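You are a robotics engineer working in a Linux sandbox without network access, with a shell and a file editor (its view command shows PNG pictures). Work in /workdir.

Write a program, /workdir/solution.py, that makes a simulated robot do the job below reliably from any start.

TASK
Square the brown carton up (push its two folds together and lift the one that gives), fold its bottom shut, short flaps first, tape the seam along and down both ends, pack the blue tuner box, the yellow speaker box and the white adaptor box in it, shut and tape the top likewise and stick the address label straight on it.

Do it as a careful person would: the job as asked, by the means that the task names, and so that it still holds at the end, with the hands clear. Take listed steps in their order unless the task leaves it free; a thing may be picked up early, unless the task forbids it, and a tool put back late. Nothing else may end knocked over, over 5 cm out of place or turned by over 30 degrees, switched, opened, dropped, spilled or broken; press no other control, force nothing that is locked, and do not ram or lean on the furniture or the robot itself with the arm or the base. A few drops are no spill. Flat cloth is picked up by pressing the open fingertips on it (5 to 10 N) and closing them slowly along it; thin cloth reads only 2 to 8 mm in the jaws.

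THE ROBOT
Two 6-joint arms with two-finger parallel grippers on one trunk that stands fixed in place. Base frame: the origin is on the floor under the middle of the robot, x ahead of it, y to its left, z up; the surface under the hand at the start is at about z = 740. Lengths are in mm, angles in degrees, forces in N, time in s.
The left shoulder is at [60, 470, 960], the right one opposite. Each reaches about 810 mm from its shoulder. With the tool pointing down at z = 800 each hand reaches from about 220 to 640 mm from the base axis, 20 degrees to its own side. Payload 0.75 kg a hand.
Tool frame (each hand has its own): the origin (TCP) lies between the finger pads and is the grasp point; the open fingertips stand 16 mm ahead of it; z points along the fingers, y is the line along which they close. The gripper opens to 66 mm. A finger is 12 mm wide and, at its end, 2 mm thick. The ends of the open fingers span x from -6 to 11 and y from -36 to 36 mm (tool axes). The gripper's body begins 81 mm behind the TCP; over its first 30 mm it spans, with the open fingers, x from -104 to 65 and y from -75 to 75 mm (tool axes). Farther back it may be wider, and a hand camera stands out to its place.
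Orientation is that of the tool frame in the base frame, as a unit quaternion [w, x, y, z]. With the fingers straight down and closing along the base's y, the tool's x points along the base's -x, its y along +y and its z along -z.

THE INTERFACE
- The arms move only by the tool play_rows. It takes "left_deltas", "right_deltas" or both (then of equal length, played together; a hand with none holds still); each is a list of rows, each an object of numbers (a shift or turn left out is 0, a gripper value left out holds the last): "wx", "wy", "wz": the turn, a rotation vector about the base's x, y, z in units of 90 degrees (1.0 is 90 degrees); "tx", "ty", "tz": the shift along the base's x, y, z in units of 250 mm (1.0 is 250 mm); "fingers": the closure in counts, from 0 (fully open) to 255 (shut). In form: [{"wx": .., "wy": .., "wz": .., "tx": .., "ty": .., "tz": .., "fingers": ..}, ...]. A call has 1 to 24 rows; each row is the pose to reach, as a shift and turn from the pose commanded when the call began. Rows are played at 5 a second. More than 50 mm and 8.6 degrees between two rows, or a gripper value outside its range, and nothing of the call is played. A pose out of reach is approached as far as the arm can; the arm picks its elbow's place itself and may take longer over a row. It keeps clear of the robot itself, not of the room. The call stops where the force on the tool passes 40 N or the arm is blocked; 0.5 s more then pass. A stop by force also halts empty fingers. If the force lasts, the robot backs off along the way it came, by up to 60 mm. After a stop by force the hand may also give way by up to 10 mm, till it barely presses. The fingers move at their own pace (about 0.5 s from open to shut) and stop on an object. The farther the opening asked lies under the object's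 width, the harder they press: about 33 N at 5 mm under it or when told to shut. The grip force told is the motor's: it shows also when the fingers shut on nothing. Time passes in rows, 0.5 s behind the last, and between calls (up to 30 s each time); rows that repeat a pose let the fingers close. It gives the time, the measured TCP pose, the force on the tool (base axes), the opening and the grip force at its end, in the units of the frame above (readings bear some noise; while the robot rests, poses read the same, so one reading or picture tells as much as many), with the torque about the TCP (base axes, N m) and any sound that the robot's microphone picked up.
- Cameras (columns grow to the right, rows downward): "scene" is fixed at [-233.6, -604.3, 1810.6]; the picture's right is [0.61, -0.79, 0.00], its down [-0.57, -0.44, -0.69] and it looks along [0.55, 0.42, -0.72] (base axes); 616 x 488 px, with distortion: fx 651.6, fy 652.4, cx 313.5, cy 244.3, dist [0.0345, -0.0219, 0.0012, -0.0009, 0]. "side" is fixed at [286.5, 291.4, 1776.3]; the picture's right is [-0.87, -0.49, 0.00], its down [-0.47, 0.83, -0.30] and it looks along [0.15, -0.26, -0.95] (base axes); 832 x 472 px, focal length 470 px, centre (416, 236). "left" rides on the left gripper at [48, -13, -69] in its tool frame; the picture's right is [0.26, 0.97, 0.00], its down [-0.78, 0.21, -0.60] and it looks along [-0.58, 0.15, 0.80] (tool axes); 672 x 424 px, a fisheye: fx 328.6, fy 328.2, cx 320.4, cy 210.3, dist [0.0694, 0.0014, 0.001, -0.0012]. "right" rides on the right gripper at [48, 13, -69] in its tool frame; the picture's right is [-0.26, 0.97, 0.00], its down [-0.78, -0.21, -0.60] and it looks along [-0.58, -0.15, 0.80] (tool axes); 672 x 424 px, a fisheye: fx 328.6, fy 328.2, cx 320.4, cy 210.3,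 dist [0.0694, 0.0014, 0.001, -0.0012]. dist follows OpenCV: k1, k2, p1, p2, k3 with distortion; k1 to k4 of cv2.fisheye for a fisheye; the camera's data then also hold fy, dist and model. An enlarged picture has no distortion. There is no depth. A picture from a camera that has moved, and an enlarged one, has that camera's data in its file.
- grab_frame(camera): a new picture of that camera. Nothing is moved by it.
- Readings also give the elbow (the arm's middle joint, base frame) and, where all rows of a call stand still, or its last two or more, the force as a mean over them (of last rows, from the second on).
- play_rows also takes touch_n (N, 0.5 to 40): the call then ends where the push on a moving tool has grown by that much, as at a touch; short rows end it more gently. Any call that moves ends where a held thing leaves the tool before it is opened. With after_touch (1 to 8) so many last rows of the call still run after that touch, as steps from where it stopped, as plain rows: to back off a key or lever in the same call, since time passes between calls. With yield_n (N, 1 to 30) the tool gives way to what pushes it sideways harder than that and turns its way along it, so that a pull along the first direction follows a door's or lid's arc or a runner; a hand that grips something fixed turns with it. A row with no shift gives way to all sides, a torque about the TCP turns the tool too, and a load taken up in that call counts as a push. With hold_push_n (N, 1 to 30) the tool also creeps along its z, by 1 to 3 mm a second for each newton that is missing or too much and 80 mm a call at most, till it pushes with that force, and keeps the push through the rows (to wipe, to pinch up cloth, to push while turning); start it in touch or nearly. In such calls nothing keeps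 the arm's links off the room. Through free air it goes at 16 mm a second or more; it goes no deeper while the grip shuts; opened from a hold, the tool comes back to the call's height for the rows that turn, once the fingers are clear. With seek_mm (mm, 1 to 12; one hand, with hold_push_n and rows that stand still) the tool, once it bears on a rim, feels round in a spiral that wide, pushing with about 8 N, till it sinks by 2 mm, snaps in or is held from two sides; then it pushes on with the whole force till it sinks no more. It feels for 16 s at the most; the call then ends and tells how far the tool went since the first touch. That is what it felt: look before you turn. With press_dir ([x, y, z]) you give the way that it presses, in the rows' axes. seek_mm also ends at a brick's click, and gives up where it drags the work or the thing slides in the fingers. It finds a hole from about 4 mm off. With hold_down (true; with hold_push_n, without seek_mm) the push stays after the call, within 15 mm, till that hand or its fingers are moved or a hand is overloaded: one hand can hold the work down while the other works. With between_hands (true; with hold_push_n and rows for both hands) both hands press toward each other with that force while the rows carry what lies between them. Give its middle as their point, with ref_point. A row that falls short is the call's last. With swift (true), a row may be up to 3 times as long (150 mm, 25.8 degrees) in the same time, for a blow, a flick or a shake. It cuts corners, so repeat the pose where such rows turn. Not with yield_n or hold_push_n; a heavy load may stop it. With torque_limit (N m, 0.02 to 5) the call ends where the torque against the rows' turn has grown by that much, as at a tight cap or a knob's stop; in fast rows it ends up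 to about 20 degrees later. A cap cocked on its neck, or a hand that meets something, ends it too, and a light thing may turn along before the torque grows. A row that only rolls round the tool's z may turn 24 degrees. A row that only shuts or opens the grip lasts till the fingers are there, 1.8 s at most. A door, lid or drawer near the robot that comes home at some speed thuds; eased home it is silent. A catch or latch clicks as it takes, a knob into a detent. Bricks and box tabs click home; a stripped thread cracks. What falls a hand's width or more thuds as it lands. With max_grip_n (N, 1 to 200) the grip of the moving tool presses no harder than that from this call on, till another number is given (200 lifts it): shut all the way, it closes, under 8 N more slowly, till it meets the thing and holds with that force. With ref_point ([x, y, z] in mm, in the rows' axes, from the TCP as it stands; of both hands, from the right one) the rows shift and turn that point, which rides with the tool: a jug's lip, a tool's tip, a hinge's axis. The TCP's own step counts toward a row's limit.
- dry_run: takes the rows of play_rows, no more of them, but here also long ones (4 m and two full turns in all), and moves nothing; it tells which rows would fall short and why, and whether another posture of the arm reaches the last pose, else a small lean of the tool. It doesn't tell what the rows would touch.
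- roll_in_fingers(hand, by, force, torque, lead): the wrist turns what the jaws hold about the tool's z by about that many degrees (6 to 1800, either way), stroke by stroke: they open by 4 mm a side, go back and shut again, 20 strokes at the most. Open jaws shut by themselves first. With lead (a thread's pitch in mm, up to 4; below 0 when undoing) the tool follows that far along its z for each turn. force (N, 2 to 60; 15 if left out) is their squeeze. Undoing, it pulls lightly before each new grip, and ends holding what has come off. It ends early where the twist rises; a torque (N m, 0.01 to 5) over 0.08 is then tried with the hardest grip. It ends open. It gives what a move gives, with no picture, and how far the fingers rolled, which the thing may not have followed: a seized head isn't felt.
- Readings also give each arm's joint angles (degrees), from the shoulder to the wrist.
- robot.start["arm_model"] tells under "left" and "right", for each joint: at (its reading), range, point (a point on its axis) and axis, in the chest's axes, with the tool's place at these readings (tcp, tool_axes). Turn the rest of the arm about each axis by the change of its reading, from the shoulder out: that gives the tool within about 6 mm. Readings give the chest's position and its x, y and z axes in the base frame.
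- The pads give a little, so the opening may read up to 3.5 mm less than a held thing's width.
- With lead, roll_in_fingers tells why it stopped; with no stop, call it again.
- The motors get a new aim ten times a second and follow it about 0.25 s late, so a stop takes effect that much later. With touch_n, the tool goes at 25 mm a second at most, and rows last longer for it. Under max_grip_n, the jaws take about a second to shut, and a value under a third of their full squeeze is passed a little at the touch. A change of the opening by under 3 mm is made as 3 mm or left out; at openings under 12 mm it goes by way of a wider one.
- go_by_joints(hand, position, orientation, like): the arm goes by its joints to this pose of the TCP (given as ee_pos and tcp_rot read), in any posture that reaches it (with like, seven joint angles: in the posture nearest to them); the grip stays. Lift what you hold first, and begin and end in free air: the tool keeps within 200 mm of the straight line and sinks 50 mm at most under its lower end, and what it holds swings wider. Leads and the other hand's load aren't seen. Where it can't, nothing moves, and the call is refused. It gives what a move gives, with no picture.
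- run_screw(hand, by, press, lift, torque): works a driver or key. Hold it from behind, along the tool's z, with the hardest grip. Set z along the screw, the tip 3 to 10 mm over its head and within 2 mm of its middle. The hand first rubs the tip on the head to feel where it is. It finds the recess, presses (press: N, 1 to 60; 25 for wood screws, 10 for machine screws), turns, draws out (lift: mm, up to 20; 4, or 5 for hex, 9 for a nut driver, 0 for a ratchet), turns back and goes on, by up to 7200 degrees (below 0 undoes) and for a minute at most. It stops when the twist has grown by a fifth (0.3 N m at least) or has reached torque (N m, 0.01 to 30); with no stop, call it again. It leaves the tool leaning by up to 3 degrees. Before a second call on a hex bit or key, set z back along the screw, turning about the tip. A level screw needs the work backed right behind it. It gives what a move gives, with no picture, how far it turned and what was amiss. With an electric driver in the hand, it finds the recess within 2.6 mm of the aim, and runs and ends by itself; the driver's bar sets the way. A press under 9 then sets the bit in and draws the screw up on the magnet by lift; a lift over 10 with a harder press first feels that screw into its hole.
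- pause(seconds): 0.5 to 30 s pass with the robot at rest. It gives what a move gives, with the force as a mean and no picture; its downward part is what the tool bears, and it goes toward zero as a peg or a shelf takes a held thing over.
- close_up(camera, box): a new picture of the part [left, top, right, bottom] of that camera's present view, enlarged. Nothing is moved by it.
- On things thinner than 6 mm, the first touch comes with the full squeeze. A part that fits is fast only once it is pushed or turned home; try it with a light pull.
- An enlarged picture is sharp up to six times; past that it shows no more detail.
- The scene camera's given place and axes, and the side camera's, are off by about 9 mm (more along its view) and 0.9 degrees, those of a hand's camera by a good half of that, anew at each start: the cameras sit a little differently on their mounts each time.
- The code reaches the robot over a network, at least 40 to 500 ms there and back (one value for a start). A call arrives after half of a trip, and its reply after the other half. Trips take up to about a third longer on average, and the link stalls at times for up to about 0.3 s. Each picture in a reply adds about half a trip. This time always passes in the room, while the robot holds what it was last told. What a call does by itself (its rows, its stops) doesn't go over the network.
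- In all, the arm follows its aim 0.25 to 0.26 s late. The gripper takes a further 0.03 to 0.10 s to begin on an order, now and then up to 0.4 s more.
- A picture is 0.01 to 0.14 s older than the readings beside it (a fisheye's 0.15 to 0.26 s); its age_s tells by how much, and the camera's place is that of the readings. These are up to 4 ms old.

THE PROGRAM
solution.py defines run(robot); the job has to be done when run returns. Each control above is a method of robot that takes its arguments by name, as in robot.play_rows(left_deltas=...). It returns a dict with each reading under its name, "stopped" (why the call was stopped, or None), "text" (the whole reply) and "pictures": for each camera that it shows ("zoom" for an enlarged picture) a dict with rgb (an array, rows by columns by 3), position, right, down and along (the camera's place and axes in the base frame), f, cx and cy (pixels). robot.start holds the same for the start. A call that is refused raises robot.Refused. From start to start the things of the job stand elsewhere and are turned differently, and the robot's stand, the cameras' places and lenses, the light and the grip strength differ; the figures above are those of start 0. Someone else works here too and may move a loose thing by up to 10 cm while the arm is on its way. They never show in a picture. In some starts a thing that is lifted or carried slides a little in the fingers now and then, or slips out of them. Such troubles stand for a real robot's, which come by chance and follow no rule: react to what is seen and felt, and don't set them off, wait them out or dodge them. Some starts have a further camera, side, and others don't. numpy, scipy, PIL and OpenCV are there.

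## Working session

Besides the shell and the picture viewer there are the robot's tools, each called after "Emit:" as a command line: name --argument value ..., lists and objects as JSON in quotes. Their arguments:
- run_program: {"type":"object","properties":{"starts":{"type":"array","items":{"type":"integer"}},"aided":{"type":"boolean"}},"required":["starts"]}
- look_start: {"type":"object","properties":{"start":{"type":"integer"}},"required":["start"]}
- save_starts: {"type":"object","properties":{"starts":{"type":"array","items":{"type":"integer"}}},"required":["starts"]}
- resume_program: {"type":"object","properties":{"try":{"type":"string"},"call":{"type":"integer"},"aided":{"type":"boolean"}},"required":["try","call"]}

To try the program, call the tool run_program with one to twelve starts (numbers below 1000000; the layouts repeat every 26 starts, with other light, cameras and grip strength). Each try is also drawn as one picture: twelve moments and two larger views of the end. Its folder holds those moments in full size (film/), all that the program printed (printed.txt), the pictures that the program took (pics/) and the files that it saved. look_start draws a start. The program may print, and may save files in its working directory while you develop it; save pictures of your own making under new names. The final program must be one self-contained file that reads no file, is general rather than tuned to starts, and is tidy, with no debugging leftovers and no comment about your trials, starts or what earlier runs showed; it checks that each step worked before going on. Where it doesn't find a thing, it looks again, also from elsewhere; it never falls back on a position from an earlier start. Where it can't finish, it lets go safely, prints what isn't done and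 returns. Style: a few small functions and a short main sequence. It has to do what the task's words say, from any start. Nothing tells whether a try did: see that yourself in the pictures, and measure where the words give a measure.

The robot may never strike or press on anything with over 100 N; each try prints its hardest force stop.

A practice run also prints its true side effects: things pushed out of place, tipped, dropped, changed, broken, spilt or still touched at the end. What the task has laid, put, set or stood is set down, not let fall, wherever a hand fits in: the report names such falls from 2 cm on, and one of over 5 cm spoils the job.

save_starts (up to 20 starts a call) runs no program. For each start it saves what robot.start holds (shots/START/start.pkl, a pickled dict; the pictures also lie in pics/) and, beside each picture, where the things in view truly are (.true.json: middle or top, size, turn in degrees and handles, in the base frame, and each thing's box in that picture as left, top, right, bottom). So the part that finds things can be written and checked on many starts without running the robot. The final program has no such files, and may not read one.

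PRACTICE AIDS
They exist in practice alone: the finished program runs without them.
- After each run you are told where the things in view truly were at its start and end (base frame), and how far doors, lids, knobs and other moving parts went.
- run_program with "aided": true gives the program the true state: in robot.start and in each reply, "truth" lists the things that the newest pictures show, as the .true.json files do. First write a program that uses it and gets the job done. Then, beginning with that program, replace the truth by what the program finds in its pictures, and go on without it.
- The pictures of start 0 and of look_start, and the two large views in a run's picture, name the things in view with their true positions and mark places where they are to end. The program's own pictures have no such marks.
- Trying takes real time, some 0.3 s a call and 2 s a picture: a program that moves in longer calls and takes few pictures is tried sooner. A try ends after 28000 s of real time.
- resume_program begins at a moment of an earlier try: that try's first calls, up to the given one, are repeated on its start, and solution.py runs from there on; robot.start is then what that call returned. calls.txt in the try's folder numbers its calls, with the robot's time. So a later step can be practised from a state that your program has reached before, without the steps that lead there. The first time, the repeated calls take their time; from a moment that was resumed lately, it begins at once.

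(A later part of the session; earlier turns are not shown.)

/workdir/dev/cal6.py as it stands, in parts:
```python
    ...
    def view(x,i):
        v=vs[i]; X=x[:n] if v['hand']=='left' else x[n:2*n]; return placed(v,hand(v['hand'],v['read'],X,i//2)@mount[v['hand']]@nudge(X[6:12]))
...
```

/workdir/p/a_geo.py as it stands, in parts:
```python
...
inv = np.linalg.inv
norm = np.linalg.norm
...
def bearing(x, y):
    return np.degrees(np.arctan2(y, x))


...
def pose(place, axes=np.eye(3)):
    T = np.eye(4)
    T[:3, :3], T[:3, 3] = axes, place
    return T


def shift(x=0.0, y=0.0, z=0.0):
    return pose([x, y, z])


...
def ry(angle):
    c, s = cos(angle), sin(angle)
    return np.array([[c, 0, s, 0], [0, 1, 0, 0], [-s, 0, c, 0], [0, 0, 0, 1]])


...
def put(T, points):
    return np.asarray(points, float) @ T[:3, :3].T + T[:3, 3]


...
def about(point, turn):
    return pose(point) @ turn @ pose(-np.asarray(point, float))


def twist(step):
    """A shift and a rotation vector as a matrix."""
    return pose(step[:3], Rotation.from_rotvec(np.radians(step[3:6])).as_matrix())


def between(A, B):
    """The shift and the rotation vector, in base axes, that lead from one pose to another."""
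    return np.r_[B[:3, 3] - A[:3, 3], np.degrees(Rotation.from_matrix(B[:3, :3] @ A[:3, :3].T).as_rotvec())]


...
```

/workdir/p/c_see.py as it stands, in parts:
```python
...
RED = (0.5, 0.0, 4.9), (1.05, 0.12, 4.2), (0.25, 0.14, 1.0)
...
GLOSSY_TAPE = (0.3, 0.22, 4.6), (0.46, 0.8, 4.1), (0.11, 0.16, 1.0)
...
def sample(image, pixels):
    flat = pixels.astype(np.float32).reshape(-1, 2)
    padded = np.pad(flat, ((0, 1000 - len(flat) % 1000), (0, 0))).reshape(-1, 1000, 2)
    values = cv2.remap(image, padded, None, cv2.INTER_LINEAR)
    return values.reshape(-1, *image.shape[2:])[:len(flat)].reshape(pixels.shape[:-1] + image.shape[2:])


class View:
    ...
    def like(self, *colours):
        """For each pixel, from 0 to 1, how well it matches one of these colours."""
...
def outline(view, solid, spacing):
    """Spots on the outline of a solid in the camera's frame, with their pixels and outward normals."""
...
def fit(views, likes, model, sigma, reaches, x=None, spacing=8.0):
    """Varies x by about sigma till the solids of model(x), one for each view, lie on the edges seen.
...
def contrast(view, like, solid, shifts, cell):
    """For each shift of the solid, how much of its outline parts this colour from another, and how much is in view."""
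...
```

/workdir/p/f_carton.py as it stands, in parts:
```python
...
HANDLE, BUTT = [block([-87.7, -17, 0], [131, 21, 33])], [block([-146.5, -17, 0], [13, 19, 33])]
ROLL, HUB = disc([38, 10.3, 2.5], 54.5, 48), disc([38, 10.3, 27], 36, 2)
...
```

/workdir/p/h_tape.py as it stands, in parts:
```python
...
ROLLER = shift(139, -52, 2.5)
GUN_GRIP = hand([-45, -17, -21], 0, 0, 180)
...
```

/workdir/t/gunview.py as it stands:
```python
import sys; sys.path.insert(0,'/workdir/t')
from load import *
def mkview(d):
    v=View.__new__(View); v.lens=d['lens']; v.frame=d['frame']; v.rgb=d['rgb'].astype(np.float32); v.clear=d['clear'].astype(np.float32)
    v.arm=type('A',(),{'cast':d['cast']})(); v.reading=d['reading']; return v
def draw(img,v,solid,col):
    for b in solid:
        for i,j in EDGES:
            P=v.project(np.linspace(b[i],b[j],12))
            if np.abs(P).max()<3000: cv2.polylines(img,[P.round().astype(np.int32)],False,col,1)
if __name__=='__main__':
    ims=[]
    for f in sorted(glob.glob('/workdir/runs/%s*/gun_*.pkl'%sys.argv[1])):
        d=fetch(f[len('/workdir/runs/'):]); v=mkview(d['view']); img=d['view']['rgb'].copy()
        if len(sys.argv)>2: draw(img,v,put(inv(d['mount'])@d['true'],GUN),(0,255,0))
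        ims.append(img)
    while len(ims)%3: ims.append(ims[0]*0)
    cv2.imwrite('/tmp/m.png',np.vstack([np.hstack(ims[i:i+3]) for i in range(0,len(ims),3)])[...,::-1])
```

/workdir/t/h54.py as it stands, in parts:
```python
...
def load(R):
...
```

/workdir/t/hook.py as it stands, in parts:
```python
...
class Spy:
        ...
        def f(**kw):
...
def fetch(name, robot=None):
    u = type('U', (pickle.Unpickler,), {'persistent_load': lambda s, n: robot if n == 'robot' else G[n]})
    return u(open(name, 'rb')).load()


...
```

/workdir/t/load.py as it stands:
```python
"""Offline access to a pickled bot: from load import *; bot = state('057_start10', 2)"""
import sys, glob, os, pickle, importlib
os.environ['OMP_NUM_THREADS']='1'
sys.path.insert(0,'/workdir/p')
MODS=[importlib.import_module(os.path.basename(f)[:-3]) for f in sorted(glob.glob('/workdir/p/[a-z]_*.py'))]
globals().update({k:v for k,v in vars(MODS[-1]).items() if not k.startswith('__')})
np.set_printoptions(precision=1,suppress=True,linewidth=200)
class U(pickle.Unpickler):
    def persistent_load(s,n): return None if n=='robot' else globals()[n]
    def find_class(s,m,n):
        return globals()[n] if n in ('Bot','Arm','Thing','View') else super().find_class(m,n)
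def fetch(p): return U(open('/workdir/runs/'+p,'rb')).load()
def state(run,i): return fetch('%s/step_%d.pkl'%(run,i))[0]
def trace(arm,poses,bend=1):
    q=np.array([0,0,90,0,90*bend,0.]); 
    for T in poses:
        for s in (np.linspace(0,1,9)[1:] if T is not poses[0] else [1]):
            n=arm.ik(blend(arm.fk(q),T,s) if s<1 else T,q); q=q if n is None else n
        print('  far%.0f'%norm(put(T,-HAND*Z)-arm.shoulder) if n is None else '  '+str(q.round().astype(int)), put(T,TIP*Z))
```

Emit:
resume_program --try "063_start7" --call 159 --aided true

```text
start 7: the program ran to its end; ended at 495 s after 45 calls; force stops 0; side effects: spares gun is still touched; spares carton back bottom is still touched; spares carton front bottom is still touched; picture: runs/064_start7/film.png
truly, at the start (base frame, mm): brown carton middle [391.0, 70.0, 742.0], turned -90.0 degrees; blue tuner box middle [547.0, 318.0, 768.0], turned -86.0 degrees; brown carton inside top [346.0, 70.0, 829.0], turned -90.0 degrees; yellow speaker box middle [452.0, 317.0, 766.0], turned -89.0 degrees; white adaptor box middle [352.0, 316.0, 772.0], turned -92.0 degrees; address label middle [513.0, -354.0, 823.0], turned -95.0 degrees; brown carton back wall middle [391.0, -100.0, 752.0], turned to 178.0 degrees (shut 90.0, open 0.0); brown carton back bottom flap middle [298.0, -100.0, 752.0], turned to 0.1 degrees (shut 90.0, open 0.0); brown carton right wall middle [392.0, -135.0, 745.0], turned to 2.0 degrees (shut 90.0, open 0.0); brown carton right bottom flap middle [302.0, -136.0, 745.0], turned to -0.1 degrees (shut 90.0, open 0.0); brown carton back top flap middle [485.0, -99.0, 752.0], turned to 0.1 degrees (shut 90.0, open 0.0); order board middle [442.0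, 317.0, 744.0], turned -89.0 degrees; brown carton right top flap middle [482.0, -135.0, 745.0], turned to -0.1 degrees (shut 90.0, open 0.0); brown carton front bottom flap middle [297.0, 69.0, 742.0], turned to -0.0 degrees (shut 90.0, open 0.0); brown carton left wall middle [390.0, 105.0, 749.0], turned to 2.0 degrees (shut 90.0, open 0.0); brown carton left bottom flap middle [300.0, 105.0, 749.0], turned to 0.1 degrees (shut 90.0, open 0.0)
truly, at the end (base frame, mm): brown carton middle [355.0, -95.0, 876.0], turned -33.0 degrees; blue tuner box middle [547.0, 318.0, 768.0], turned -86.0 degrees; brown carton inside top [403.0, -23.0, 921.0], turned -33.0 degrees; yellow speaker box middle [452.0, 317.0, 766.0], turned -89.0 degrees; white adaptor box middle [352.0, 316.0, 772.0], turned -92.0 degrees; address label middle [513.0, -354.0, 823.0], turned -95.0 degrees; brown carton left bottom flap middle [339.0, 17.0, 919.0], turned to 95.2 degrees (shut 90.0, open 0.0); red tape gun middle [453.0, -418.0, 1271.0], turned 16.0 degrees; brown carton left wall middle [304.0, 42.0, 876.0], turned to 87.7 degrees (shut 90.0, open 0.0); brown carton front bottom flap middle [379.0, -59.0, 927.0], turned to 90.4 degrees (shut 90.0, open 0.0); brown carton back bottom flap middle [432.0, 10.0, 927.0], turned to 90.4 degrees (shut 90.0, open 0.0); brown carton back wall middle [456.0, 46.0, 876.0], turned to 92.3 degrees (shut 90.0, open 0.0); brown carton left top flap middle [303.0, 43.0, 787.0], turned to -1.1 degrees (shut 90.0, open 0.0); brown carton right bottom flap middle [473.0, -67.0, 920.0], turned to 94.7 degrees (shut 90.0, open 0.0); brown carton front top flap middle [355.0, -96.0, 783.0], turned to -0.2 degrees (shut 90.0, open 0.0); brown carton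 back top flap middle [455.0, 45.0, 783.0], turned to 1.9 degrees (shut 90.0, open 0.0)
truly, parts that move: brown carton back wall turns from 90 (shut) to 0 (open) degrees: 178 at the start, 45 to 178 on the way, 92.3 at the end; brown carton back bottom flap turns from 90 (shut) to 0 (open) degrees: 0.1 at the start, -10.4 to 90.4 on the way, 90.4 at the end; brown carton right wall turns from 90 (shut) to 0 (open) degrees: 2 at the start, 2 to 135 on the way, 87.7 at the end; brown carton right bottom flap turns from 90 (shut) to 0 (open) degrees: -0.1 at the start, -0.1 to 163.9 on the way, 94.7 at the end; brown carton back top flap turns from 90 (shut) to 0 (open) degrees: 0.1 at the start, -0.7 to 1.9 on the way, 1.9 at the end; brown carton right top flap turns from 90 (shut) to 0 (open) degrees: -0.1 at the start, -0.1 to 1 on the way, 0.6 at the end; brown carton front bottom flap turns from 90 (shut) to 0 (open) degrees: -0 at the start, -2.2 to 90.4 on the way, 90.4 at the end; brown carton left wall turns from 90 (shut) to 0 (open) degrees: 2 at the start, 2 to 135 on the way, 87.7 at the end
```

Emit:
resume_program --try "063_start21" --call 159 --aided true

```text
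start 21: the program ran to its end; ended at 428 s after 45 calls; force stops 0; side effects: spares gun is still touched; spares carton back bottom is still touched; spares carton front bottom is still touched; picture: runs/065_start21/film.png
truly, at the start (base frame, mm): brown carton middle [485.0, 22.0, 742.0], turned -83.0 degrees; blue tuner box middle [448.0, 450.0, 768.0], turned 11.0 degrees; brown carton inside top [441.0, 17.0, 829.0], turned -83.0 degrees; yellow speaker box middle [460.0, 356.0, 766.0], turned 7.0 degrees; white adaptor box middle [472.0, 257.0, 772.0], turned 4.0 degrees; address label middle [583.0, -357.0, 823.0], turned -92.0 degrees; brown carton back bottom flap middle [411.0, -157.0, 753.0], turned to -0.6 degrees (shut 90.0, open 0.0); brown carton right bottom flap middle [419.0, -192.0, 746.0], turned to 1.0 degrees (shut 90.0, open 0.0); brown carton front bottom flap middle [391.0, 11.0, 742.0], turned to -0.0 degrees (shut 90.0, open 0.0); brown carton back wall middle [504.0, -147.0, 752.0], turned to 178.0 degrees (shut 90.0, open 0.0); brown carton left bottom flap middle [391.0, 47.0, 749.0], turned to 0.0 degrees (shut 90.0, open 0.0); brown carton right wall middle [508.0, -182.0, 745.0], turned to 2.0 degrees (shut 90.0, open 0.0); brown carton left wall middle [481.0, 57.0, 749.0], turned to 2.0 degrees (shut 90.0, open 0.0); brown carton back top flap middle [597.0, -136.0, 752.0], turned to 0.0 degrees (shut 90.0, open 0.0); order board middle [461.0, 346.0, 744.0], turned 7.0 degrees; brown carton right top flap middle [597.0, -171.0, 745.0], turned to 0.1 degrees (shut 90.0, open 0.0)
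truly, at the end (base frame, mm): brown carton middle [356.0, -96.0, 877.0], turned -33.0 degrees; blue tuner box middle [448.0, 450.0, 768.0], turned 11.0 degrees; brown carton inside top [403.0, -23.0, 922.0], turned -33.0 degrees; yellow speaker box middle [460.0, 356.0, 766.0], turned 7.0 degrees; white adaptor box middle [472.0, 257.0, 772.0], turned 4.0 degrees; address label middle [582.0, -356.0, 823.0], turned -92.0 degrees; brown carton left bottom flap middle [339.0, 17.0, 918.0], turned to 96.4 degrees (shut 90.0, open 0.0); red tape gun middle [462.0, -407.0, 1270.0], turned 13.0 degrees; brown carton left wall middle [305.0, 42.0, 876.0], turned to 87.8 degrees (shut 90.0, open 0.0); brown carton front bottom flap middle [380.0, -59.0, 927.0], turned to 90.4 degrees (shut 90.0, open 0.0); brown carton back bottom flap middle [433.0, 10.0, 927.0], turned to 90.4 degrees (shut 90.0, open 0.0); brown carton back wall middle [457.0, 46.0, 877.0], turned to 92.2 degrees (shut 90.0, open 0.0); brown carton left top flap middle [305.0, 43.0, 786.0], turned to -1.1 degrees (shut 90.0, open 0.0); brown carton right bottom flap middle [473.0, -67.0, 920.0], turned to 95.2 degrees (shut 90.0, open 0.0); brown carton front top flap middle [357.0, -95.0, 783.0], turned to 0.7 degrees (shut 90.0, open 0.0); brown carton back top flap middle [457.0, 45.0, 783.0], turned to 0.7 degrees (shut 90.0, open 0.0)
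truly, parts that move: brown carton back bottom flap turns from 90 (shut) to 0 (open) degrees: -0.6 at the start, -10.3 to 90.4 on the way, 90.4 at the end; brown carton right bottom flap turns from 90 (shut) to 0 (open) degrees: 1 at the start, 0.7 to 165 on the way, 95.2 at the end; brown carton front bottom flap turns from 90 (shut) to 0 (open) degrees: -0 at the start, -2.6 to 90.4 on the way, 90.4 at the end; brown carton back wall turns from 90 (shut) to 0 (open) degrees: 178 at the start, 45 to 178 on the way, 92.2 at the end; brown carton left bottom flap turns from 90 (shut) to 0 (open) degrees: 0 at the start, 0 to 170.9 on the way, 96.4 at the end; brown carton right wall turns from 90 (shut) to 0 (open) degrees: 2 at the start, 2 to 135 on the way, 87.9 at the end; brown carton left wall turns from 90 (shut) to 0 (open) degrees: 2 at the start, 2 to 135 on the way, 87.8 at the end; brown carton back top flap turns from 90 (shut) to 0 (open) degrees: 0 at the start, -0.7 to 1.6 on the way, 0.7 at the end
```

```bash
cd /workdir; for r in 064_start7 065_start21; do echo == $r; grep -E "^NOTE|^GUN" runs/$r/log.txt | paste - - | sed -e 's/GUN #[0-9]* [a-z_/]* tcp in gun//' -e 's/roller.*//' ; done
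```

```text
== 064_start7
NOTE gripped gap 23.4 force 28.1	 [-52.9 -18.5  -4.5] droop -0.1 twist -8.2 
NOTE lifted gap 21.7 force 27.8	 [-58.9 -18.7 -15.8] droop 49.0 twist -1.2 
NOTE poised gap 21.7 force 28.0	 [-52.9 -19.   -3.6] droop 49.3 twist -0.7 
NOTE over gap 21.7 force 28.4	 [-60.4 -18.2  -6.6] droop 43.9 twist 0.4 
NOTE grip 20 gap 21.8 force 17.3	 [-49.6 -18.3   3.3] droop -14.5 twist -0.1 
NOTE later gap 21.8 force 16.9	 [-50.6 -18.2   3.5] droop -14.2 twist -0.2 
NOTE grip 14 gap 21.8 force 14.3	 [-50.1 -17.9   3.5] droop -14.0 twist 0.2 
NOTE later gap 21.8 force 14.3	 [-50.  -17.9   3.6] droop -14.1 twist 0.2 
NOTE grip 10 gap 21.8 force 11.0	 [-50.3 -18.8   3.4] droop -13.9 twist -0.3 
NOTE later gap 21.8 force 11.4	 [-50.2 -18.8   3.9] droop -13.9 twist -0.3 
NOTE grip 7 gap 21.8 force 8.1	 [-50.  -18.1   4. ] droop -13.8 twist 0.2 
NOTE later gap 21.8 force 8.4	 [-51.  -18.    3.6] droop -14.6 twist 0.3 
NOTE grip 5 gap 21.8 force 5.7	 [-50.5 -18.2   3.8] droop -13.8 twist 0.4 
NOTE later gap 21.8 force 5.4	 [-50.3 -18.2   3.3] droop -14.4 twist 0.5 
NOTE full gap 21.7 force 27.3	 [-51.4 -18.2   4. ] droop -14.6 twist 0.4 
== 065_start21
NOTE gripped gap 23.2 force 33.1	 [-59.7 -25.3  -5.9] droop -0.3 twist 6.6 
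NOTE lifted gap 21.8 force 32.9	 [-60.9 -25.  -16.2] droop 41.6 twist -0.8 
NOTE poised gap 21.8 force 33.2	 [-51.6 -12.6  -1.9] droop 42.1 twist -1.1 
NOTE over gap 21.8 force 32.7	 [-62.  -9.  -4.] droop 43.0 twist 1.1 
NOTE grip 20 gap 21.8 force 19.9	 [-52.5  -9.3   3.9] droop 0.4 twist -0.1 
NOTE later gap 21.8 force 20.1	 [-52.6  -9.2   3.3] droop -0.1 twist -0.0 
NOTE grip 14 gap 22.0 force 13.4	 [-52.6  -9.8   3.3] droop -0.2 twist -0.3 
NOTE later gap 22.0 force 13.7	 [-53.4  -9.2   3.8] droop -0.4 twist -0.1 
NOTE grip 10 gap 22.0 force 9.8	 [-52.4 -10.    3.8] droop -0.2 twist 0.1 
NOTE later gap 22.0 force 10.2	 [-52.5 -10.    3.3] droop 0.3 twist 0.1 
NOTE grip 7 gap 22.0 force 7.4	 [-52.1  -9.4   3.8] droop -2.3 twist -0.1 
NOTE later gap 22.0 force 6.6	 [-52.1  -9.4   3.8] droop -2.3 twist -0.1 
NOTE grip 5 gap 22.0 force 6.4	 [-52.1  -9.4   3.8] droop -2.3 twist -0.1 
NOTE later gap 22.0 force 6.7	 [-52.6  -9.2   3.3] droop -2.4 twist 0.3 
NOTE full gap 21.8 force 32.3	 [-52.6  -9.7   3.3] droop -2.4 twist 0.1 
```

```bash
cd /workdir; cat > t/guntest.py <<'E'
import sys,time; sys.path.insert(0,'/workdir/t')
from gunview import *
from multiprocessing import Pool
def est(view,mount,g0,sig,starts):
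    view.clear[2:-2, 2:-2] = 1
    likes = [view.like(colour) for colour in (RED, GLOSSY_TAPE, RED)]
    grasp=lambda x: about(12 * Z, twist(x)) @ g0
    model=lambda x: [put(inv(mount) @ grasp(x), part) for part in (HUB, ROLL, BUTT)]
    fits = [fit([view] * 3, likes, model, sig, (30, 18, 9, 5, 3), np.array([slide, 0, 0, 0, droop, 0.0]), 2) for slide,droop in starts]
    x, found = max(fits, key=lambda each: each[1])
    return grasp(x),found,[f[1] for f in fits]
def dt(T): return np.degrees(np.arcsin(T[2,0])), bearing(T[0,0],T[1,0])
def one(f):
    d=fetch(f[len('/workdir/runs/'):]); v=mkview(d['view'])
    if 'lay' in d['where'] or d['gap']>23 or d['true'] is None: return
    g,found,al=est(v,d['mount'],about(12*Z,ry(5))@shift(6)@inv(GUN_GRIP),(8, 0.5, 2, 0.2, 8, float(os.environ.get('TW',.2))),[(s,r) for s in (0,10) for r in (-9,0,9)])
    e=between(g@ROLLER,d['true']@ROLLER)
    return '%s true d%.0f tw%.1f est d%.0f tw%.1f err %s f%.2f'%((f[14:-4].replace('start','').replace('/gun',''),)+dt(d['true'])+dt(g)+(e[:3].round().astype(int),found))
if __name__=='__main__':
    fs=sorted(sum([glob.glob('/workdir/runs/%s*/gun_*.pkl'%a) for a in sys.argv[1:]],[]))
    for r in Pool(8).map(one,fs):
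        if r: print(r)
E
nproc; time python3 t/guntest.py 061 062 063 064 065 > /tmp/g0.txt; wc -l /tmp/g0.txt; awk 'NR%2==0' /tmp/g0.txt
```

```text
2
119 /tmp/g0.txt
061_0_183 true d8 tw-0.2 est d4 tw-0.2 err [-5  1 11] f0.56
061_10_183 true d-1 tw0.1 est d0 tw-0.2 err [ 0 -1 -3] f0.67
061_18_182 true d-8 tw-0.3 est d-0 tw-0.1 err [  4   0 -22] f0.52
062_0_183 true d2 tw0.1 est d7 tw0.2 err [  2   1 -11] f0.56
062_0_187 true d2 tw-1.2 est d4 tw0.2 err [ 1 -1 -4] f0.69
062_0_195 true d2 tw0.5 est d3 tw0.2 err [-1  2 -1] f0.44
062_0_199 true d2 tw-0.2 est d2 tw0.1 err [-1  0 -1] f0.53
062_0_206 true d1 tw0.8 est d2 tw0.1 err [-1  3 -2] f0.64
062_0_211 true d2 tw-0.0 est d-1 tw0.1 err [-2  1  7] f0.56
062_0_217 true d1 tw1.0 est d1 tw0.1 err [-2  4 -7] f0.52
063_21_192 true d-19 tw0.1 est d-11 tw0.0 err [ -2   7 -15] f0.22
063_21_197 true d-17 tw0.2 est d-17 tw0.1 err [-2  3  7] f0.33
063_21_205 true d-8 tw-0.9 est d-7 tw0.1 err [-2  0  7] f0.48
063_21_209 true d-9 tw-0.3 est d-7 tw0.2 err [-2  2  4] f0.56
063_21_213 true d-9 tw0.1 est d-5 tw0.3 err [-3  2 -3] f0.56
063_21_221 true d-8 tw0.0 est d-1 tw-0.3 err [ -1   3 -16] f0.42
063_21_226 true d-8 tw0.2 est d-6 tw-0.0 err [-3  1 -8] f0.53
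063_21_230 true d-8 tw3.4 est d1 tw0.1 err [ -1  10 -30] f0.39
063_21_487 true d-19 tw-0.1 est d-13 tw0.1 err [-5  3 -7] f0.27
063_21_491 true d-16 tw-5.1 est d-18 tw-0.0 err [  1 -13  16] f0.30
063_21_499 true d-4 tw-1.0 est d-4 tw-0.1 err [-2 -1 10] f0.67
063_21_503 true d-4 tw-0.8 est d-4 tw0.0 err [-2  0  8] f0.68
063_21_507 true d-4 tw-0.1 est d-4 tw0.1 err [-2  1  6] f0.67
063_21_515 true d-4 tw-0.3 est d-4 tw-0.0 err [-3 -1  5] f0.69
063_21_520 true d-4 tw-0.4 est d-4 tw0.1 err [-5 -3  4] f0.66
063_3_193 true d-19 tw-0.5 est d-18 tw-0.2 err [-3  5 -2] f0.36
063_3_198 true d-19 tw-0.4 est d-19 tw0.0 err [0 9 3] f0.39
063_3_206 true d-11 tw-0.8 est d-10 tw-0.0 err [-1  9  2] f0.51
063_3_210 true d-11 tw-1.8 est d-11 tw-0.0 err [0 5 5] f0.54
063_3_232 true d-2 tw-5.8 est d-9 tw0.0 err [ 23 -18  21] f0.08
063_7_192 true d33 tw0.4 est d7 tw0.0 err [-22   0  89] f0.11
063_7_197 true d34 tw-0.0 est d0 tw0.1 err [-23  -1 109] f0.13
063_7_201 true d34 tw0.7 est d8 tw0.0 err [-39   1  82] f0.28
063_7_205 true d34 tw0.7 est d-2 tw0.2 err [-25   0 116] f0.16
063_7_209 true d34 tw0.8 est d-4 tw0.0 err [-26  -1 124] f0.09
063_7_213 true d34 tw0.8 est d-1 tw0.0 err [-25   0 111] f0.15
063_7_225 true d8 tw-4.3 est d5 tw-0.2 err [  4 -20   5] f0.36
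063_7_229 true d17 tw-2.0 est d8 tw0.0 err [  3 -10  26] f0.27
063_7_233 true d17 tw0.6 est d2 tw-0.2 err [ 2 -1 49] f0.30
063_9_190 true d-1 tw-1.2 est d-1 tw-0.2 err [ 2 -1  0] f0.63
063_9_195 true d1 tw-0.6 est d1 tw-0.2 err [ 1  1 -1] f0.71
063_9_203 true d3 tw-2.2 est d2 tw-0.2 err [ 1 -5  5] f0.57
063_9_207 true d3 tw-1.6 est d1 tw-0.2 err [ 2 -3  4] f0.56
063_9_227 true d13 tw-3.6 est d1 tw-0.1 err [  2 -13  38] f0.23
063_9_231 true d13 tw-1.0 est d3 tw0.1 err [ 1 -4 30] f0.22
064_7_173 true d49 tw-1.2 est d6 tw0.3 err [-49  -5 124] f0.22
064_7_181 true d44 tw0.4 est d-0 tw0.3 err [-58   0 141] f0.34
064_7_185 true d-14 tw-0.2 est d-14 tw-0.3 err [ 3 -2  6] f0.49
064_7_189 true d-14 tw0.2 est d-14 tw-0.3 err [2 0 6] f0.49
064_7_193 true d-14 tw-0.3 est d-14 tw-0.3 err [ 2 -3  7] f0.46
064_7_197 true d-15 tw0.3 est d-14 tw-0.2 err [2 0 5] f0.46
064_7_201 true d-14 tw0.5 est d-14 tw-0.1 err [2 0 5] f0.49
065_21_173 true d42 tw-0.8 est d-8 tw-0.2 err [-27 -10 152] f0.23
065_21_181 true d43 tw1.1 est d16 tw0.2 err [-42  11  87] f0.18
065_21_185 true d-0 tw-0.0 est d0 tw0.2 err [0 6 6] f0.70
065_21_189 true d-0 tw-0.1 est d0 tw0.2 err [1 6 6] f0.68
065_21_193 true d0 tw0.1 est d0 tw0.2 err [0 6 8] f0.62
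065_21_197 true d-2 tw-0.1 est d3 tw0.1 err [ 3  7 -8] f0.47
065_21_201 true d-2 tw0.3 est d3 tw0.1 err [ 3  8 -9] f0.48
real	1m21.531s
user	2m21.798s
sys	0m2.778s
```

```bash
cd /workdir; for r in 063_start21 063_start9 063_start3 062_start0; do echo == $r; grep -E "roller in carton.*wanted \(-1(3|5)" runs/$r/log.txt | cut -c21-120; done; grep -c . runs/062_start0/log.txt; t/tapelog.sh 062_start0 061_start10 061_start18| grep -E "==|first_end" | cut -c1-120
```

```text
== 063_start21
 [ -18.4 -145.2  -40.6] axis [-56.6  -0.7   9. ] wanted (-150, -40, 94)
 [ -17.6 -132.9  -36.7] axis [-56.6  -0.1   8.9] wanted (-137, -40, 94, 3)
 [ -11.1 -131.9  -40.4] axis [-56.8   1.8   7.4] wanted (-137, -40, 94, 15)
 [ -10.8 -131.9  -10.4] axis [-56.8   2.1   7.4] wanted (-137, -8, 94, 19)
 [  10.4 -136.6  -17.2] axis [-57.3   0.2   0.7] wanted (-139, -8, 92)
 [ -23.6 -148.8  -32.6] axis [-56.2  -0.8  11.1] wanted (-150, -40, 94)
 [ -14.9 -144.7  -35.8] axis [-56.7   0.6   8.4] wanted (-137, -40, 94, 3)
 [   4.5 -141.3  -40.6] axis [-57.2   2.3   2.6] wanted (-137, -40, 94, 15)
 [  15.6 -140.3  -11.4] axis [-57.2   3.   -0.9] wanted (-137, -8, 94, 19)
 [  25.9 -138.9  -16.1] axis [-57.2   0.4  -4.1] wanted (-139, -8, 92)
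== 063_start9
 [  -1.5 -146.6  -44. ] axis [-57.3  -0.2   0.8] wanted (-150, -40, 94)
 [  -0.3 -132.6  -40.6] axis [-57.3   0.1   0.2] wanted (-137, -40, 94, 3)
 [  -0.1 -131.   -42.1] axis [-57.3  -0.8  -0. ] wanted (-137, -40, 94, 15)
 [  -0.2 -132.   -10.6] axis [-57.3  -0.4   0.3] wanted (-137, -8, 94, 19)
 [   7.2 -139.5  -15.5] axis [-57.3  -0.2  -1.6] wanted (-139, -8, 92)
== 063_start3
 [   2.6 -140.9  -39.9] axis [-57.3   0.2   0.7] wanted (-150, -40, 94)
 [   7.9 -123.2  -40.2] axis [-57.3   0.7  -0.3] wanted (-137, -40, 94, 3)
 [  27.4 -125.2  -43.4] axis [-56.8   5.2  -5. ] wanted (-137, -40, 94, 15)
 [  30.6 -124.8  -12.1] axis [-56.6   6.5  -6. ] wanted (-137, -8, 94, 19)
 [  29.6 -128.3  -15.1] axis [-56.8   0.5  -7.3] wanted (-139, -8, 92)
== 062_start0
 [   0.3 -151.8  -37.1] axis [-57.3   0.3  -0.2] wanted (-150, -38, 94)
 [   0.3 -133.4  -37.1] axis [-57.3   0.4   0.4] wanted (-138, -38, 94, 3)
 [   0.6 -135.   -41.2] axis [-57.3  -0.7  -0.1] wanted (-138, -38, 94, 15)
 [   1.5 -128.2    8.7] axis [-57.3  -0.3  -0.6] wanted (-138, 2, 94, 20)
 [   3.1 -117.4   13.1] axis [-57.3  -0.2  -1.1] wanted (-138, 2, 92, 2)
111
== 061_start10
== 061_start18
== 062_start0
#184 first_end e[0 -1 1][0 0 0] g21.8  | x-48 z-2 d2 tw-0 | at 0 -152 -37 / -150 -38 94
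#186 first_end e[1 -1 -1][0 0 0] g22.0 rip | x-47 z-1 d2 tw-1 | at 0 -133 -37 / -138 -38 94 3
#188 first_end e[-2 2 -1][-1 -1 0] g24.8 rip | x-50 z-2 d3 tw-13 | at 1 -135 -41 / -138 -38 94 15
#190 first_end e[-1 1 5][0 -1 0] g26.5 rip,rip | x-48 z-2 d2 tw-17 | at 2 -128 9 / -138 2 94 20
#192 first_end e[-4 3 13][2 1 0] g21.8  | x-54 z-2 d2 tw0 | at 3 -117 13 / -138 2 92 2
#194 first_end e[-2 4 2][1 1 0] g21.8  | x-55 z-2 d2 tw0 | at 2 -116 22 / -126 25 90
#196 first_end e[-1 3 2][1 1 0] g21.8  | x-54 z-2 d2 tw0 | at 2 -106 13 / -114 16 90
#198 first_end e[-3 1 3][1 0 0] g21.8 rip | x-55 z-3 d2 tw-0 | at -0 -91 12 / -95 16 90
```

```bash
cd /workdir; cat > /tmp/gv.py <<'E'
import sys; sys.path.insert(0,'/workdir/t')
from gunview import *
from guntest import est
ims=[]
for f in sys.argv[1:]:
    a,b,c=f.split('_'); d=fetch('%s_start%s/gun_%s.pkl'%(a,b,c)); img=d['view']['rgb'].copy(); v=mkview(d['view'])
    g,found,al=est(v,d['mount'],about(12*Z,ry(5))@shift(6)@inv(GUN_GRIP),(8, 0.5, 2, 0.2, 8, .2),[(s,r) for s in (0,10) for r in (-9,0,9)])
    print(f,np.round(al,2)*100)
    img=np.clip(255*(img/255.)**.7,0,255).astype(np.uint8)
    for T,col in ((d['true'],(0,255,0)),(g,(0,128,255))):
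        for part in (HUB,ROLL,BUTT,HANDLE):
            s=put(inv(d['mount'])@T,part); sp,px,n=outline(v,s,2)
            for p in px: cv2.circle(img,p.round().astype(int).tolist(),1,col,-1)
    cv2.putText(img,f,(450,20),0,.7,(255,255,0),2); ims.append(img[:,:500])
while len(ims)%3: ims.append(ims[0]*0)
cv2.imwrite('/tmp/m.png',np.vstack([np.hstack(ims[i:i+3]) for i in range(0,len(ims),3)])[...,::-1])
E
python3 /tmp/gv.py 061_18_182 063_21_221 062_0_183 065_21_201 064_7_201 061_0_183
```

```text
061_18_182 [52. 50. 51. 13. 11. 50.]
063_21_221 [40. 14.  7. 42. 40. 14.]
062_0_183 [56. 42.  2. 41. 24. 41.]
065_21_201 [48. 43. 15. 42. 43. 45.]
064_7_201 [48. 48. 49. 15. 13. 13.]
061_0_183 [56. 55. 56. 46. 56. 53.]
```

View /tmp/m.png

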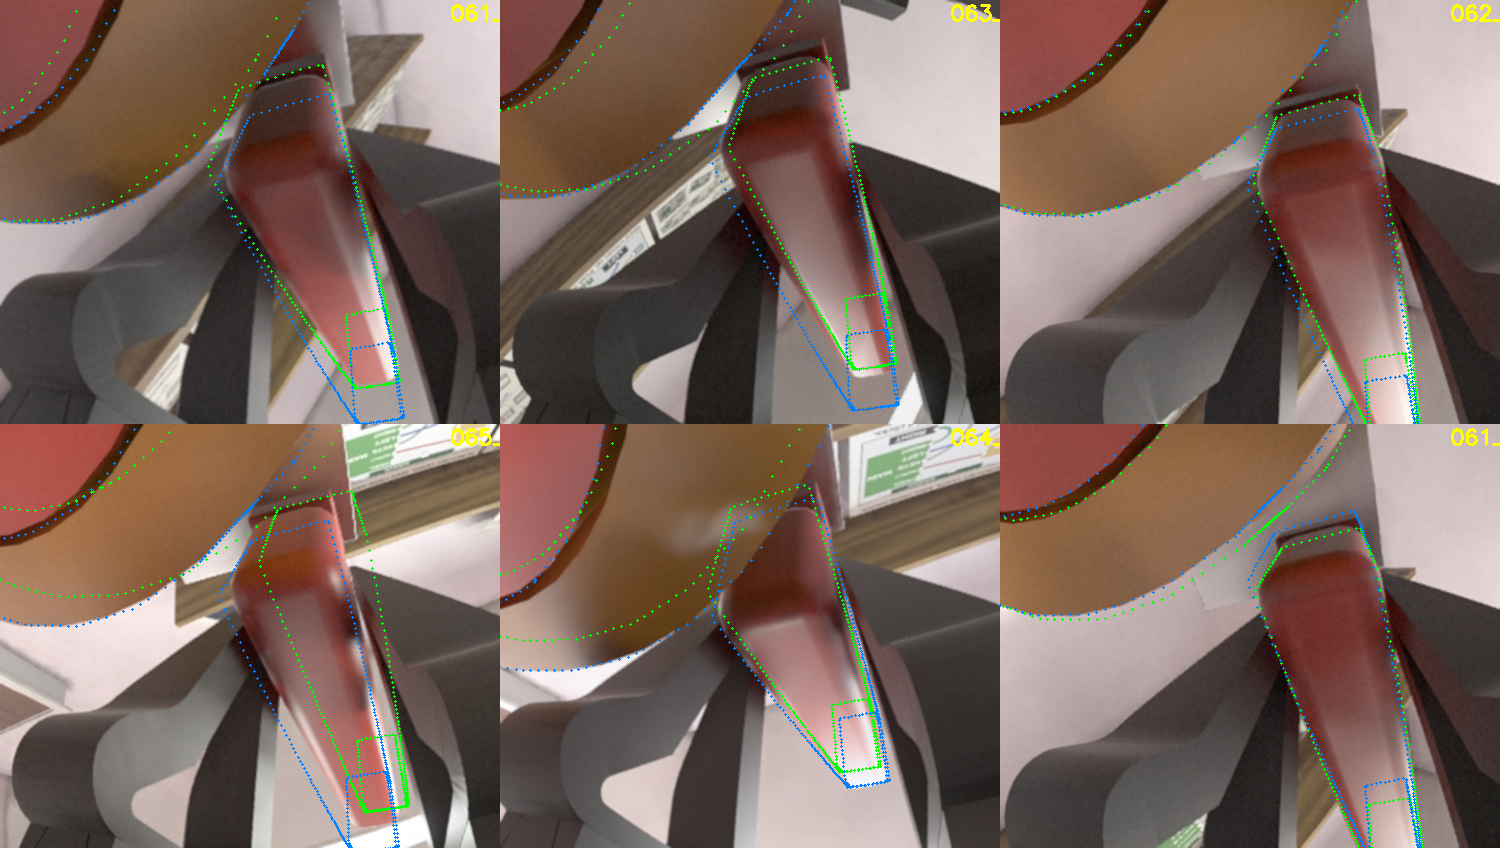

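```bash
cd /workdir; cat > /tmp/ge.py <<'E'
import sys,time; sys.path.insert(0,'/workdir/t')
from gunview import *
from multiprocessing import Pool
def dt(T): return np.degrees(np.arcsin(T[2,0])), bearing(T[0,0],T[1,0])
g0=inv(GUN_GRIP)
def sharp(view,solid):
    _,px,n=outline(view,solid,2)
    ok=sample(view.clear,px)>.99
    return np.tanh(norm(sample(view.rgb,px+2*n)-sample(view.rgb,px-2*n),axis=1)/25)[ok]
def valley(f):
    d=fetch(f[len('/workdir/runs/'):]); view=mkview(d['view']); mount=d['mount']
    if 'lay' in d['where'] or d['gap']>22.3 or d['true'] is None: return
    view.clear[2:-2, 2:-2] = 1
    likes = [view.like(colour) for colour in (RED, GLOSSY_TAPE)]
    out=[]
    for droop in range(-21,14,3):
        base=about(12*Z,ry(-droop))@shift(6)@g0
        grasp=lambda x: pose(x)@base
        model=lambda x: [put(inv(mount) @ grasp(x), part) for part in (HUB, ROLL)]
        x,found=fit([view]*2,likes,model,(10,.5,5),(40,25,12,5,3),None,3)
        out.append((droop,x,found,grasp(x)))
    return f,d['true'],out
if __name__=='__main__':
    fs=sorted(glob.glob('/workdir/runs/06[1-5]*/gun_*.pkl'))
    R=[r for r in Pool(2).map(valley,fs) if r]
    pickle.dump(R,open('/tmp/valley.pkl','wb'))
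    for f,T,out in R[::6]:
        print(f[14:-4],'d%.0f'%dt(T)[0],' '.join('%d:%d,%d(%d)'%(dr,x[0],x[2],100*fo) for dr,x,fo,g in out[::2]))
E
time python3 /tmp/ge.py
```

```text
061_start0/gun_180 d8 -21:3,-2(4) -15:0,0(6) -9:1,1(17) -3:2,9(68) 3:-1,5(81) 9:-5,0(51)
062_start0/gun_180 d2 -21:0,0(2) -15:0,0(7) -9:2,0(11) -3:0,5(58) 3:-3,0(56) 9:-8,-2(64)
062_start0/gun_197 d2 -21:-2,0(3) -15:0,0(0) -9:0,0(0) -3:0,0(2) 3:3,1(60) 9:0,-4(23)
062_start0/gun_214 d1 -21:1,0(2) -15:3,0(2) -9:-2,0(2) -3:0,0(3) 3:1,-2(41) 9:0,-6(25)
063_start21/gun_199 d-17 -21:-5,6(9) -15:3,0(83) -9:-1,-3(52) -3:0,0(2) 3:0,0(1) 9:-1,0(1)
063_start21/gun_215 d-9 -21:3,1(6) -15:6,-3(18) -9:0,-2(8) -3:4,-1(41) 3:1,-7(38) 9:-2,-10(41)
063_start21/gun_484 d-19 -21:3,3(21) -15:-2,2(32) -9:-8,-1(36) -3:-6,1(5) 3:-9,-2(4) 9:2,0(2)
063_start21/gun_503 d-4 -21:-3,0(5) -15:0,0(0) -9:-1,0(4) -3:7,0(93) 3:2,-3(32) 9:0,-8(31)
063_start21/gun_520 d-4 -21:-3,0(5) -15:0,0(0) -9:-4,0(2) -3:7,0(87) 3:2,-3(31) 9:-1,-7(35)
063_start3/gun_206 d-11 -21:1,0(5) -15:-5,1(4) -9:5,-1(95) -3:1,-4(25) 3:-3,-8(29) 9:-6,0(2)
063_start7/gun_197 d34 -21:0,0(0) -15:-2,0(2) -9:3,0(3) -3:0,0(7) 3:0,0(11) 9:0,-3(7)
063_start7/gun_209 d34 -21:-3,0(1) -15:0,0(0) -9:4,0(1) -3:1,0(15) 3:0,0(11) 9:-6,-1(11)
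063_start7/gun_233 d17 -21:0,0(0) -15:0,0(0) -9:0,0(0) -3:0,0(0) 3:12,0(15) 9:0,5(5)
063_start9/gun_203 d3 -21:-1,4(6) -15:4,0(1) -9:0,0(0) -3:8,5(44) 3:8,-5(73) 9:3,-9(22)
063_start9/gun_231 d13 -21:-5,0(1) -15:1,0(1) -9:-1,0(1) -3:0,0(0) 3:15,0(22) 9:4,5(8)
064_start7/gun_185 d-14 -21:0,0(6) -15:2,0(82) -9:-2,-2(66) -3:-2,0(2) 3:-4,-1(11) 9:-6,1(10)
064_start7/gun_197 d-15 -21:0,0(6) -15:2,0(80) -9:-2,-2(68) -3:-2,0(1) 3:-4,1(5) 9:-13,-1(7)
065_start21/gun_181 d43 -21:-3,2(8) -15:-2,-3(3) -9:1,0(8) -3:0,1(4) 3:2,1(20) 9:0,-2(5)
065_start21/gun_193 d0 -21:3,0(8) -15:-1,-1(5) -9:2,-2(7) -3:4,2(47) 3:0,-1(51) 9:-3,-6(43)
real	1m10.395s
user	1m56.415s
sys	0m1.411s
```

```bash
cd /workdir; cat > /tmp/ge.py <<'E'
import sys,time; sys.path.insert(0,'/workdir/t')
from gunview import *
from multiprocessing import Pool
def dt(T): return np.degrees(np.arcsin(T[2,0])), bearing(T[0,0],T[1,0])
g0=inv(GUN_GRIP)
def valley(f):
    d=fetch(f[len('/workdir/runs/'):]); view=mkview(d['view']); mount=d['mount']
    if 'lay' in d['where'] or d['gap']>22.3 or d['true'] is None: return
    view.clear[2:-2, 2:-2] = 1
    likes = [view.like(colour) for colour in (RED, GLOSSY_TAPE)]
    out=[]
    shifts=np.array([(x,0,z) for x in np.arange(-8,22,1.5) for z in np.arange(-12,12.1,1.5)])
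    for droop in range(-21,14,3):
        base=about(12*Z,ry(-droop))@g0
        parted=sum(contrast(view,like,put(inv(mount)@base,part),shifts@mount[:3,:3],1.2) for like,part in zip(likes,(HUB,ROLL)))
        x=shifts[(parted[0]/(parted[1]+5)).argmax()]
        base=pose(x)@base
        grasp=lambda x: pose(x)@base
        model=lambda x: [put(inv(mount) @ grasp(x), part) for part in (HUB, ROLL)]
        dx,found=fit([view]*2,likes,model,(3,.5,3),(12,6,3),None,3)
        out.append((droop,x+dx,found,grasp(dx)))
    return f,d['true'],out
if __name__=='__main__':
    fs=sorted(glob.glob('/workdir/runs/06[1-5]*/gun_*.pkl'))
    R=[r for r in Pool(2).map(valley,fs) if r]
    pickle.dump(R,open('/tmp/valley.pkl','wb'))
    for f,T,out in R[::4]:
        print(f[14:-4].replace('start','').replace('/gun',''),'d%.0f'%dt(T)[0],' '.join('%d:%d'%(dr,100*fo) for dr,x,fo,g in out), max(out,key=lambda o:o[2])[1])
E
time python3 /tmp/ge.py
```

```text
061_0_180 d8 -21:15 -18:48 -15:60 -12:63 -9:66 -6:63 -3:68 0:64 3:80 6:57 9:54 12:51 [3.9 0.2 6. ]
061_18_179 d-9 -21:58 -18:60 -15:67 -12:76 -9:93 -6:85 -3:70 0:76 3:34 6:47 9:24 12:6 [ 4.6 -0.1 -1.3]
062_0_185 d2 -21:57 -18:58 -15:58 -12:64 -9:72 -6:72 -3:65 0:67 3:63 6:79 9:74 12:42 [-0.1  1.3 -0.6]
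062_0_197 d2 -21:0 -18:6 -15:7 -12:64 -9:65 -6:60 -3:42 0:33 3:57 6:36 9:23 12:21 [17.9  0.   9.1]
062_0_208 d1 -21:20 -18:29 -15:60 -12:60 -9:65 -6:62 -3:52 0:71 3:47 6:48 9:26 12:21 [10.1 -0.   3.7]
062_0_220 d-0 -21:3 -18:3 -15:70 -12:75 -9:71 -6:69 -3:82 0:79 3:36 6:19 9:29 12:19 [11.3  0.1  2.3]
063_21_199 d-17 -21:64 -18:74 -15:76 -12:67 -9:52 -6:45 -3:43 0:37 3:32 6:28 9:1 12:1 [ 9.2 -0.1 -2.3]
063_21_211 d-9 -21:12 -18:16 -15:70 -12:70 -9:73 -6:78 -3:34 0:62 3:35 6:26 9:40 12:31 [13.7  0.8 -1.5]
063_21_223 d-8 -21:20 -18:20 -15:50 -12:43 -9:42 -6:60 -3:20 0:65 3:33 6:14 9:34 12:32 [ 9.1  0.3 -6.6]
063_21_484 d-19 -21:30 -18:37 -15:30 -12:42 -9:35 -6:33 -3:43 0:21 3:0 6:2 9:2 12:0 [-7.1  0.1 -7.4]
063_21_499 d-4 -21:0 -18:2 -15:58 -12:76 -9:84 -6:63 -3:93 0:42 3:34 6:39 9:33 12:28 [13.2 -0.3  0.2]
063_21_507 d-4 -21:12 -18:4 -15:70 -12:69 -9:82 -6:54 -3:93 0:40 3:32 6:39 9:34 12:33 [13.1  0.3  0.1]
063_21_520 d-4 -21:2 -18:5 -15:15 -12:73 -9:72 -6:78 -3:87 0:42 3:31 6:42 9:32 12:32 [13.1  0.4  0.3]
063_3_198 d-19 -21:54 -18:60 -15:47 -12:36 -9:32 -6:33 -3:26 0:23 3:9 6:1 9:1 12:2 [ 5.6  0.7 -0.3]
063_3_210 d-11 -21:32 -18:68 -15:64 -12:89 -9:50 -6:25 -3:24 0:21 3:1 6:25 9:21 12:9 [14.3  0.1 -2.1]
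063_7_197 d34 -21:2 -18:4 -15:8 -12:4 -9:0 -6:3 -3:3 0:7 3:7 6:4 9:9 12:13 [-4.4  0.  12.2]
063_7_205 d34 -21:8 -18:0 -15:8 -12:9 -9:1 -6:1 -3:3 0:4 3:14 6:3 9:8 12:10 [5.4 0.1 0.2]
063_7_213 d34 -21:2 -18:2 -15:0 -12:3 -9:4 -6:1 -3:12 0:6 3:19 6:10 9:12 12:11 [ 4.1 -0.  11.9]
063_7_233 d17 -21:0 -18:16 -15:20 -12:16 -9:10 -6:9 -3:15 0:24 3:2 6:16 9:25 12:40 [19.2 -0.   5.7]
063_9_195 d1 -21:4 -18:26 -15:44 -12:45 -9:50 -6:65 -3:70 0:85 3:55 6:32 9:45 12:34 [ 8.7 -0.2 -1.4]
063_9_207 d3 -21:4 -18:7 -15:5 -12:13 -9:55 -6:31 -3:30 0:67 3:75 6:22 9:22 12:20 [14.3 -0.3 -5.5]
063_9_231 d13 -21:0 -18:1 -15:0 -12:0 -9:5 -6:19 -3:26 0:23 3:27 6:23 9:31 12:17 [20.6  0.  10.1]
064_7_181 d44 -21:8 -18:5 -15:5 -12:7 -9:7 -6:8 -3:7 0:8 3:9 6:26 9:25 12:21 [ 6.1  0.  -6.5]
064_7_189 d-14 -21:58 -18:61 -15:80 -12:64 -9:64 -6:58 -3:33 0:44 3:41 6:9 9:4 12:5 [ 8.   0.3 -0.9]
064_7_197 d-15 -21:58 -18:57 -15:80 -12:71 -9:68 -6:53 -3:31 0:10 3:45 6:47 9:9 12:6 [ 8.1  0.4 -0.8]
065_21_173 d42 -21:8 -18:16 -15:8 -12:16 -9:9 -6:7 -3:10 0:6 3:6 6:7 9:2 12:8 [20.4 -0.  -6. ]
065_21_185 d-0 -21:7 -18:53 -15:64 -12:63 -9:62 -6:33 -3:45 0:75 3:52 6:39 9:47 12:32 [7.8 0.7 0.7]
065_21_193 d0 -21:12 -18:51 -15:56 -12:61 -9:64 -6:34 -3:49 0:65 3:50 6:37 9:43 12:37 [7.6 0.6 0.8]
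065_21_201 d-2 -21:30 -18:57 -15:67 -12:62 -9:55 -6:47 -3:45 0:35 3:54 6:44 9:30 12:40 [17.9  0.6  6.5]
real	0m58.265s
user	1m39.570s
sys	0m1.449s
```

```bash
cd /workdir; cat > /tmp/ge2.py <<'E'
import sys,time; sys.path.insert(0,'/workdir/t')
from gunview import *
from multiprocessing import Pool
def dt(T): return np.degrees(np.arcsin(T[2,0])), bearing(T[0,0],T[1,0])
R=pickle.load(open('/tmp/valley.pkl','rb'))
ims=[]
for f,T,out in [r for r in R if r[0][14:-4] in ('061_start18/gun_179','063_start21/gun_503','065_start21/gun_193','063_start9/gun_195','064_start7/gun_189','063_start3/gun_210')]:
    d=fetch(f[len('/workdir/runs/'):]); v=mkview(d['view']); v.clear[2:-2,2:-2]=1
    img=np.clip(255*(d['view']['rgb']/255.)**.7,0,255).astype(np.uint8)[:,150:450]; img=cv2.resize(img,None,fx=1.7,fy=1.7,interpolation=cv2.INTER_CUBIC)
    dr,x,fo,g=min(out,key=lambda o:abs(o[0]-dt(T)[0]))
    print(f,dt(T),dr,x)
    sp,px,n=outline(v,put(inv(d['mount'])@g,HANDLE),3)
    for p in px: cv2.circle(img,((p-[150,0])*1.7).round().astype(int).tolist(),1,(0,255,0),-1)
    ims.append(img)
cv2.imwrite('/tmp/m.png',np.vstack([np.hstack(ims[i:i+3]) for i in range(0,len(ims),3)])[...,::-1])
E
python3 /tmp/ge2.py
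```

```text
/workdir/runs/061_start18/gun_179.pkl (np.float64(-8.74863621600371), np.float64(0.21554369711925378)) -9 [ 4.6 -0.1 -1.3]
/workdir/runs/063_start21/gun_503.pkl (np.float64(-4.0996527239728735), np.float64(-0.807409048229164)) -3 [13.2 -0.   0.2]
/workdir/runs/063_start3/gun_210.pkl (np.float64(-10.630346462416005), np.float64(-1.7909336046943645)) -12 [14.3  0.1 -2.1]
/workdir/runs/063_start9/gun_195.pkl (np.float64(1.0950295374874548), np.float64(-0.5969001199899988)) 0 [ 8.7 -0.2 -1.4]
/workdir/runs/064_start7/gun_189.pkl (np.float64(-14.089273322333979), np.float64(0.17078373425328858)) -15 [ 8.   0.3 -0.9]
/workdir/runs/065_start21/gun_193.pkl (np.float64(0.3433372784354031), np.float64(0.10946192328102966)) 0 [7.6 0.6 0.8]
```

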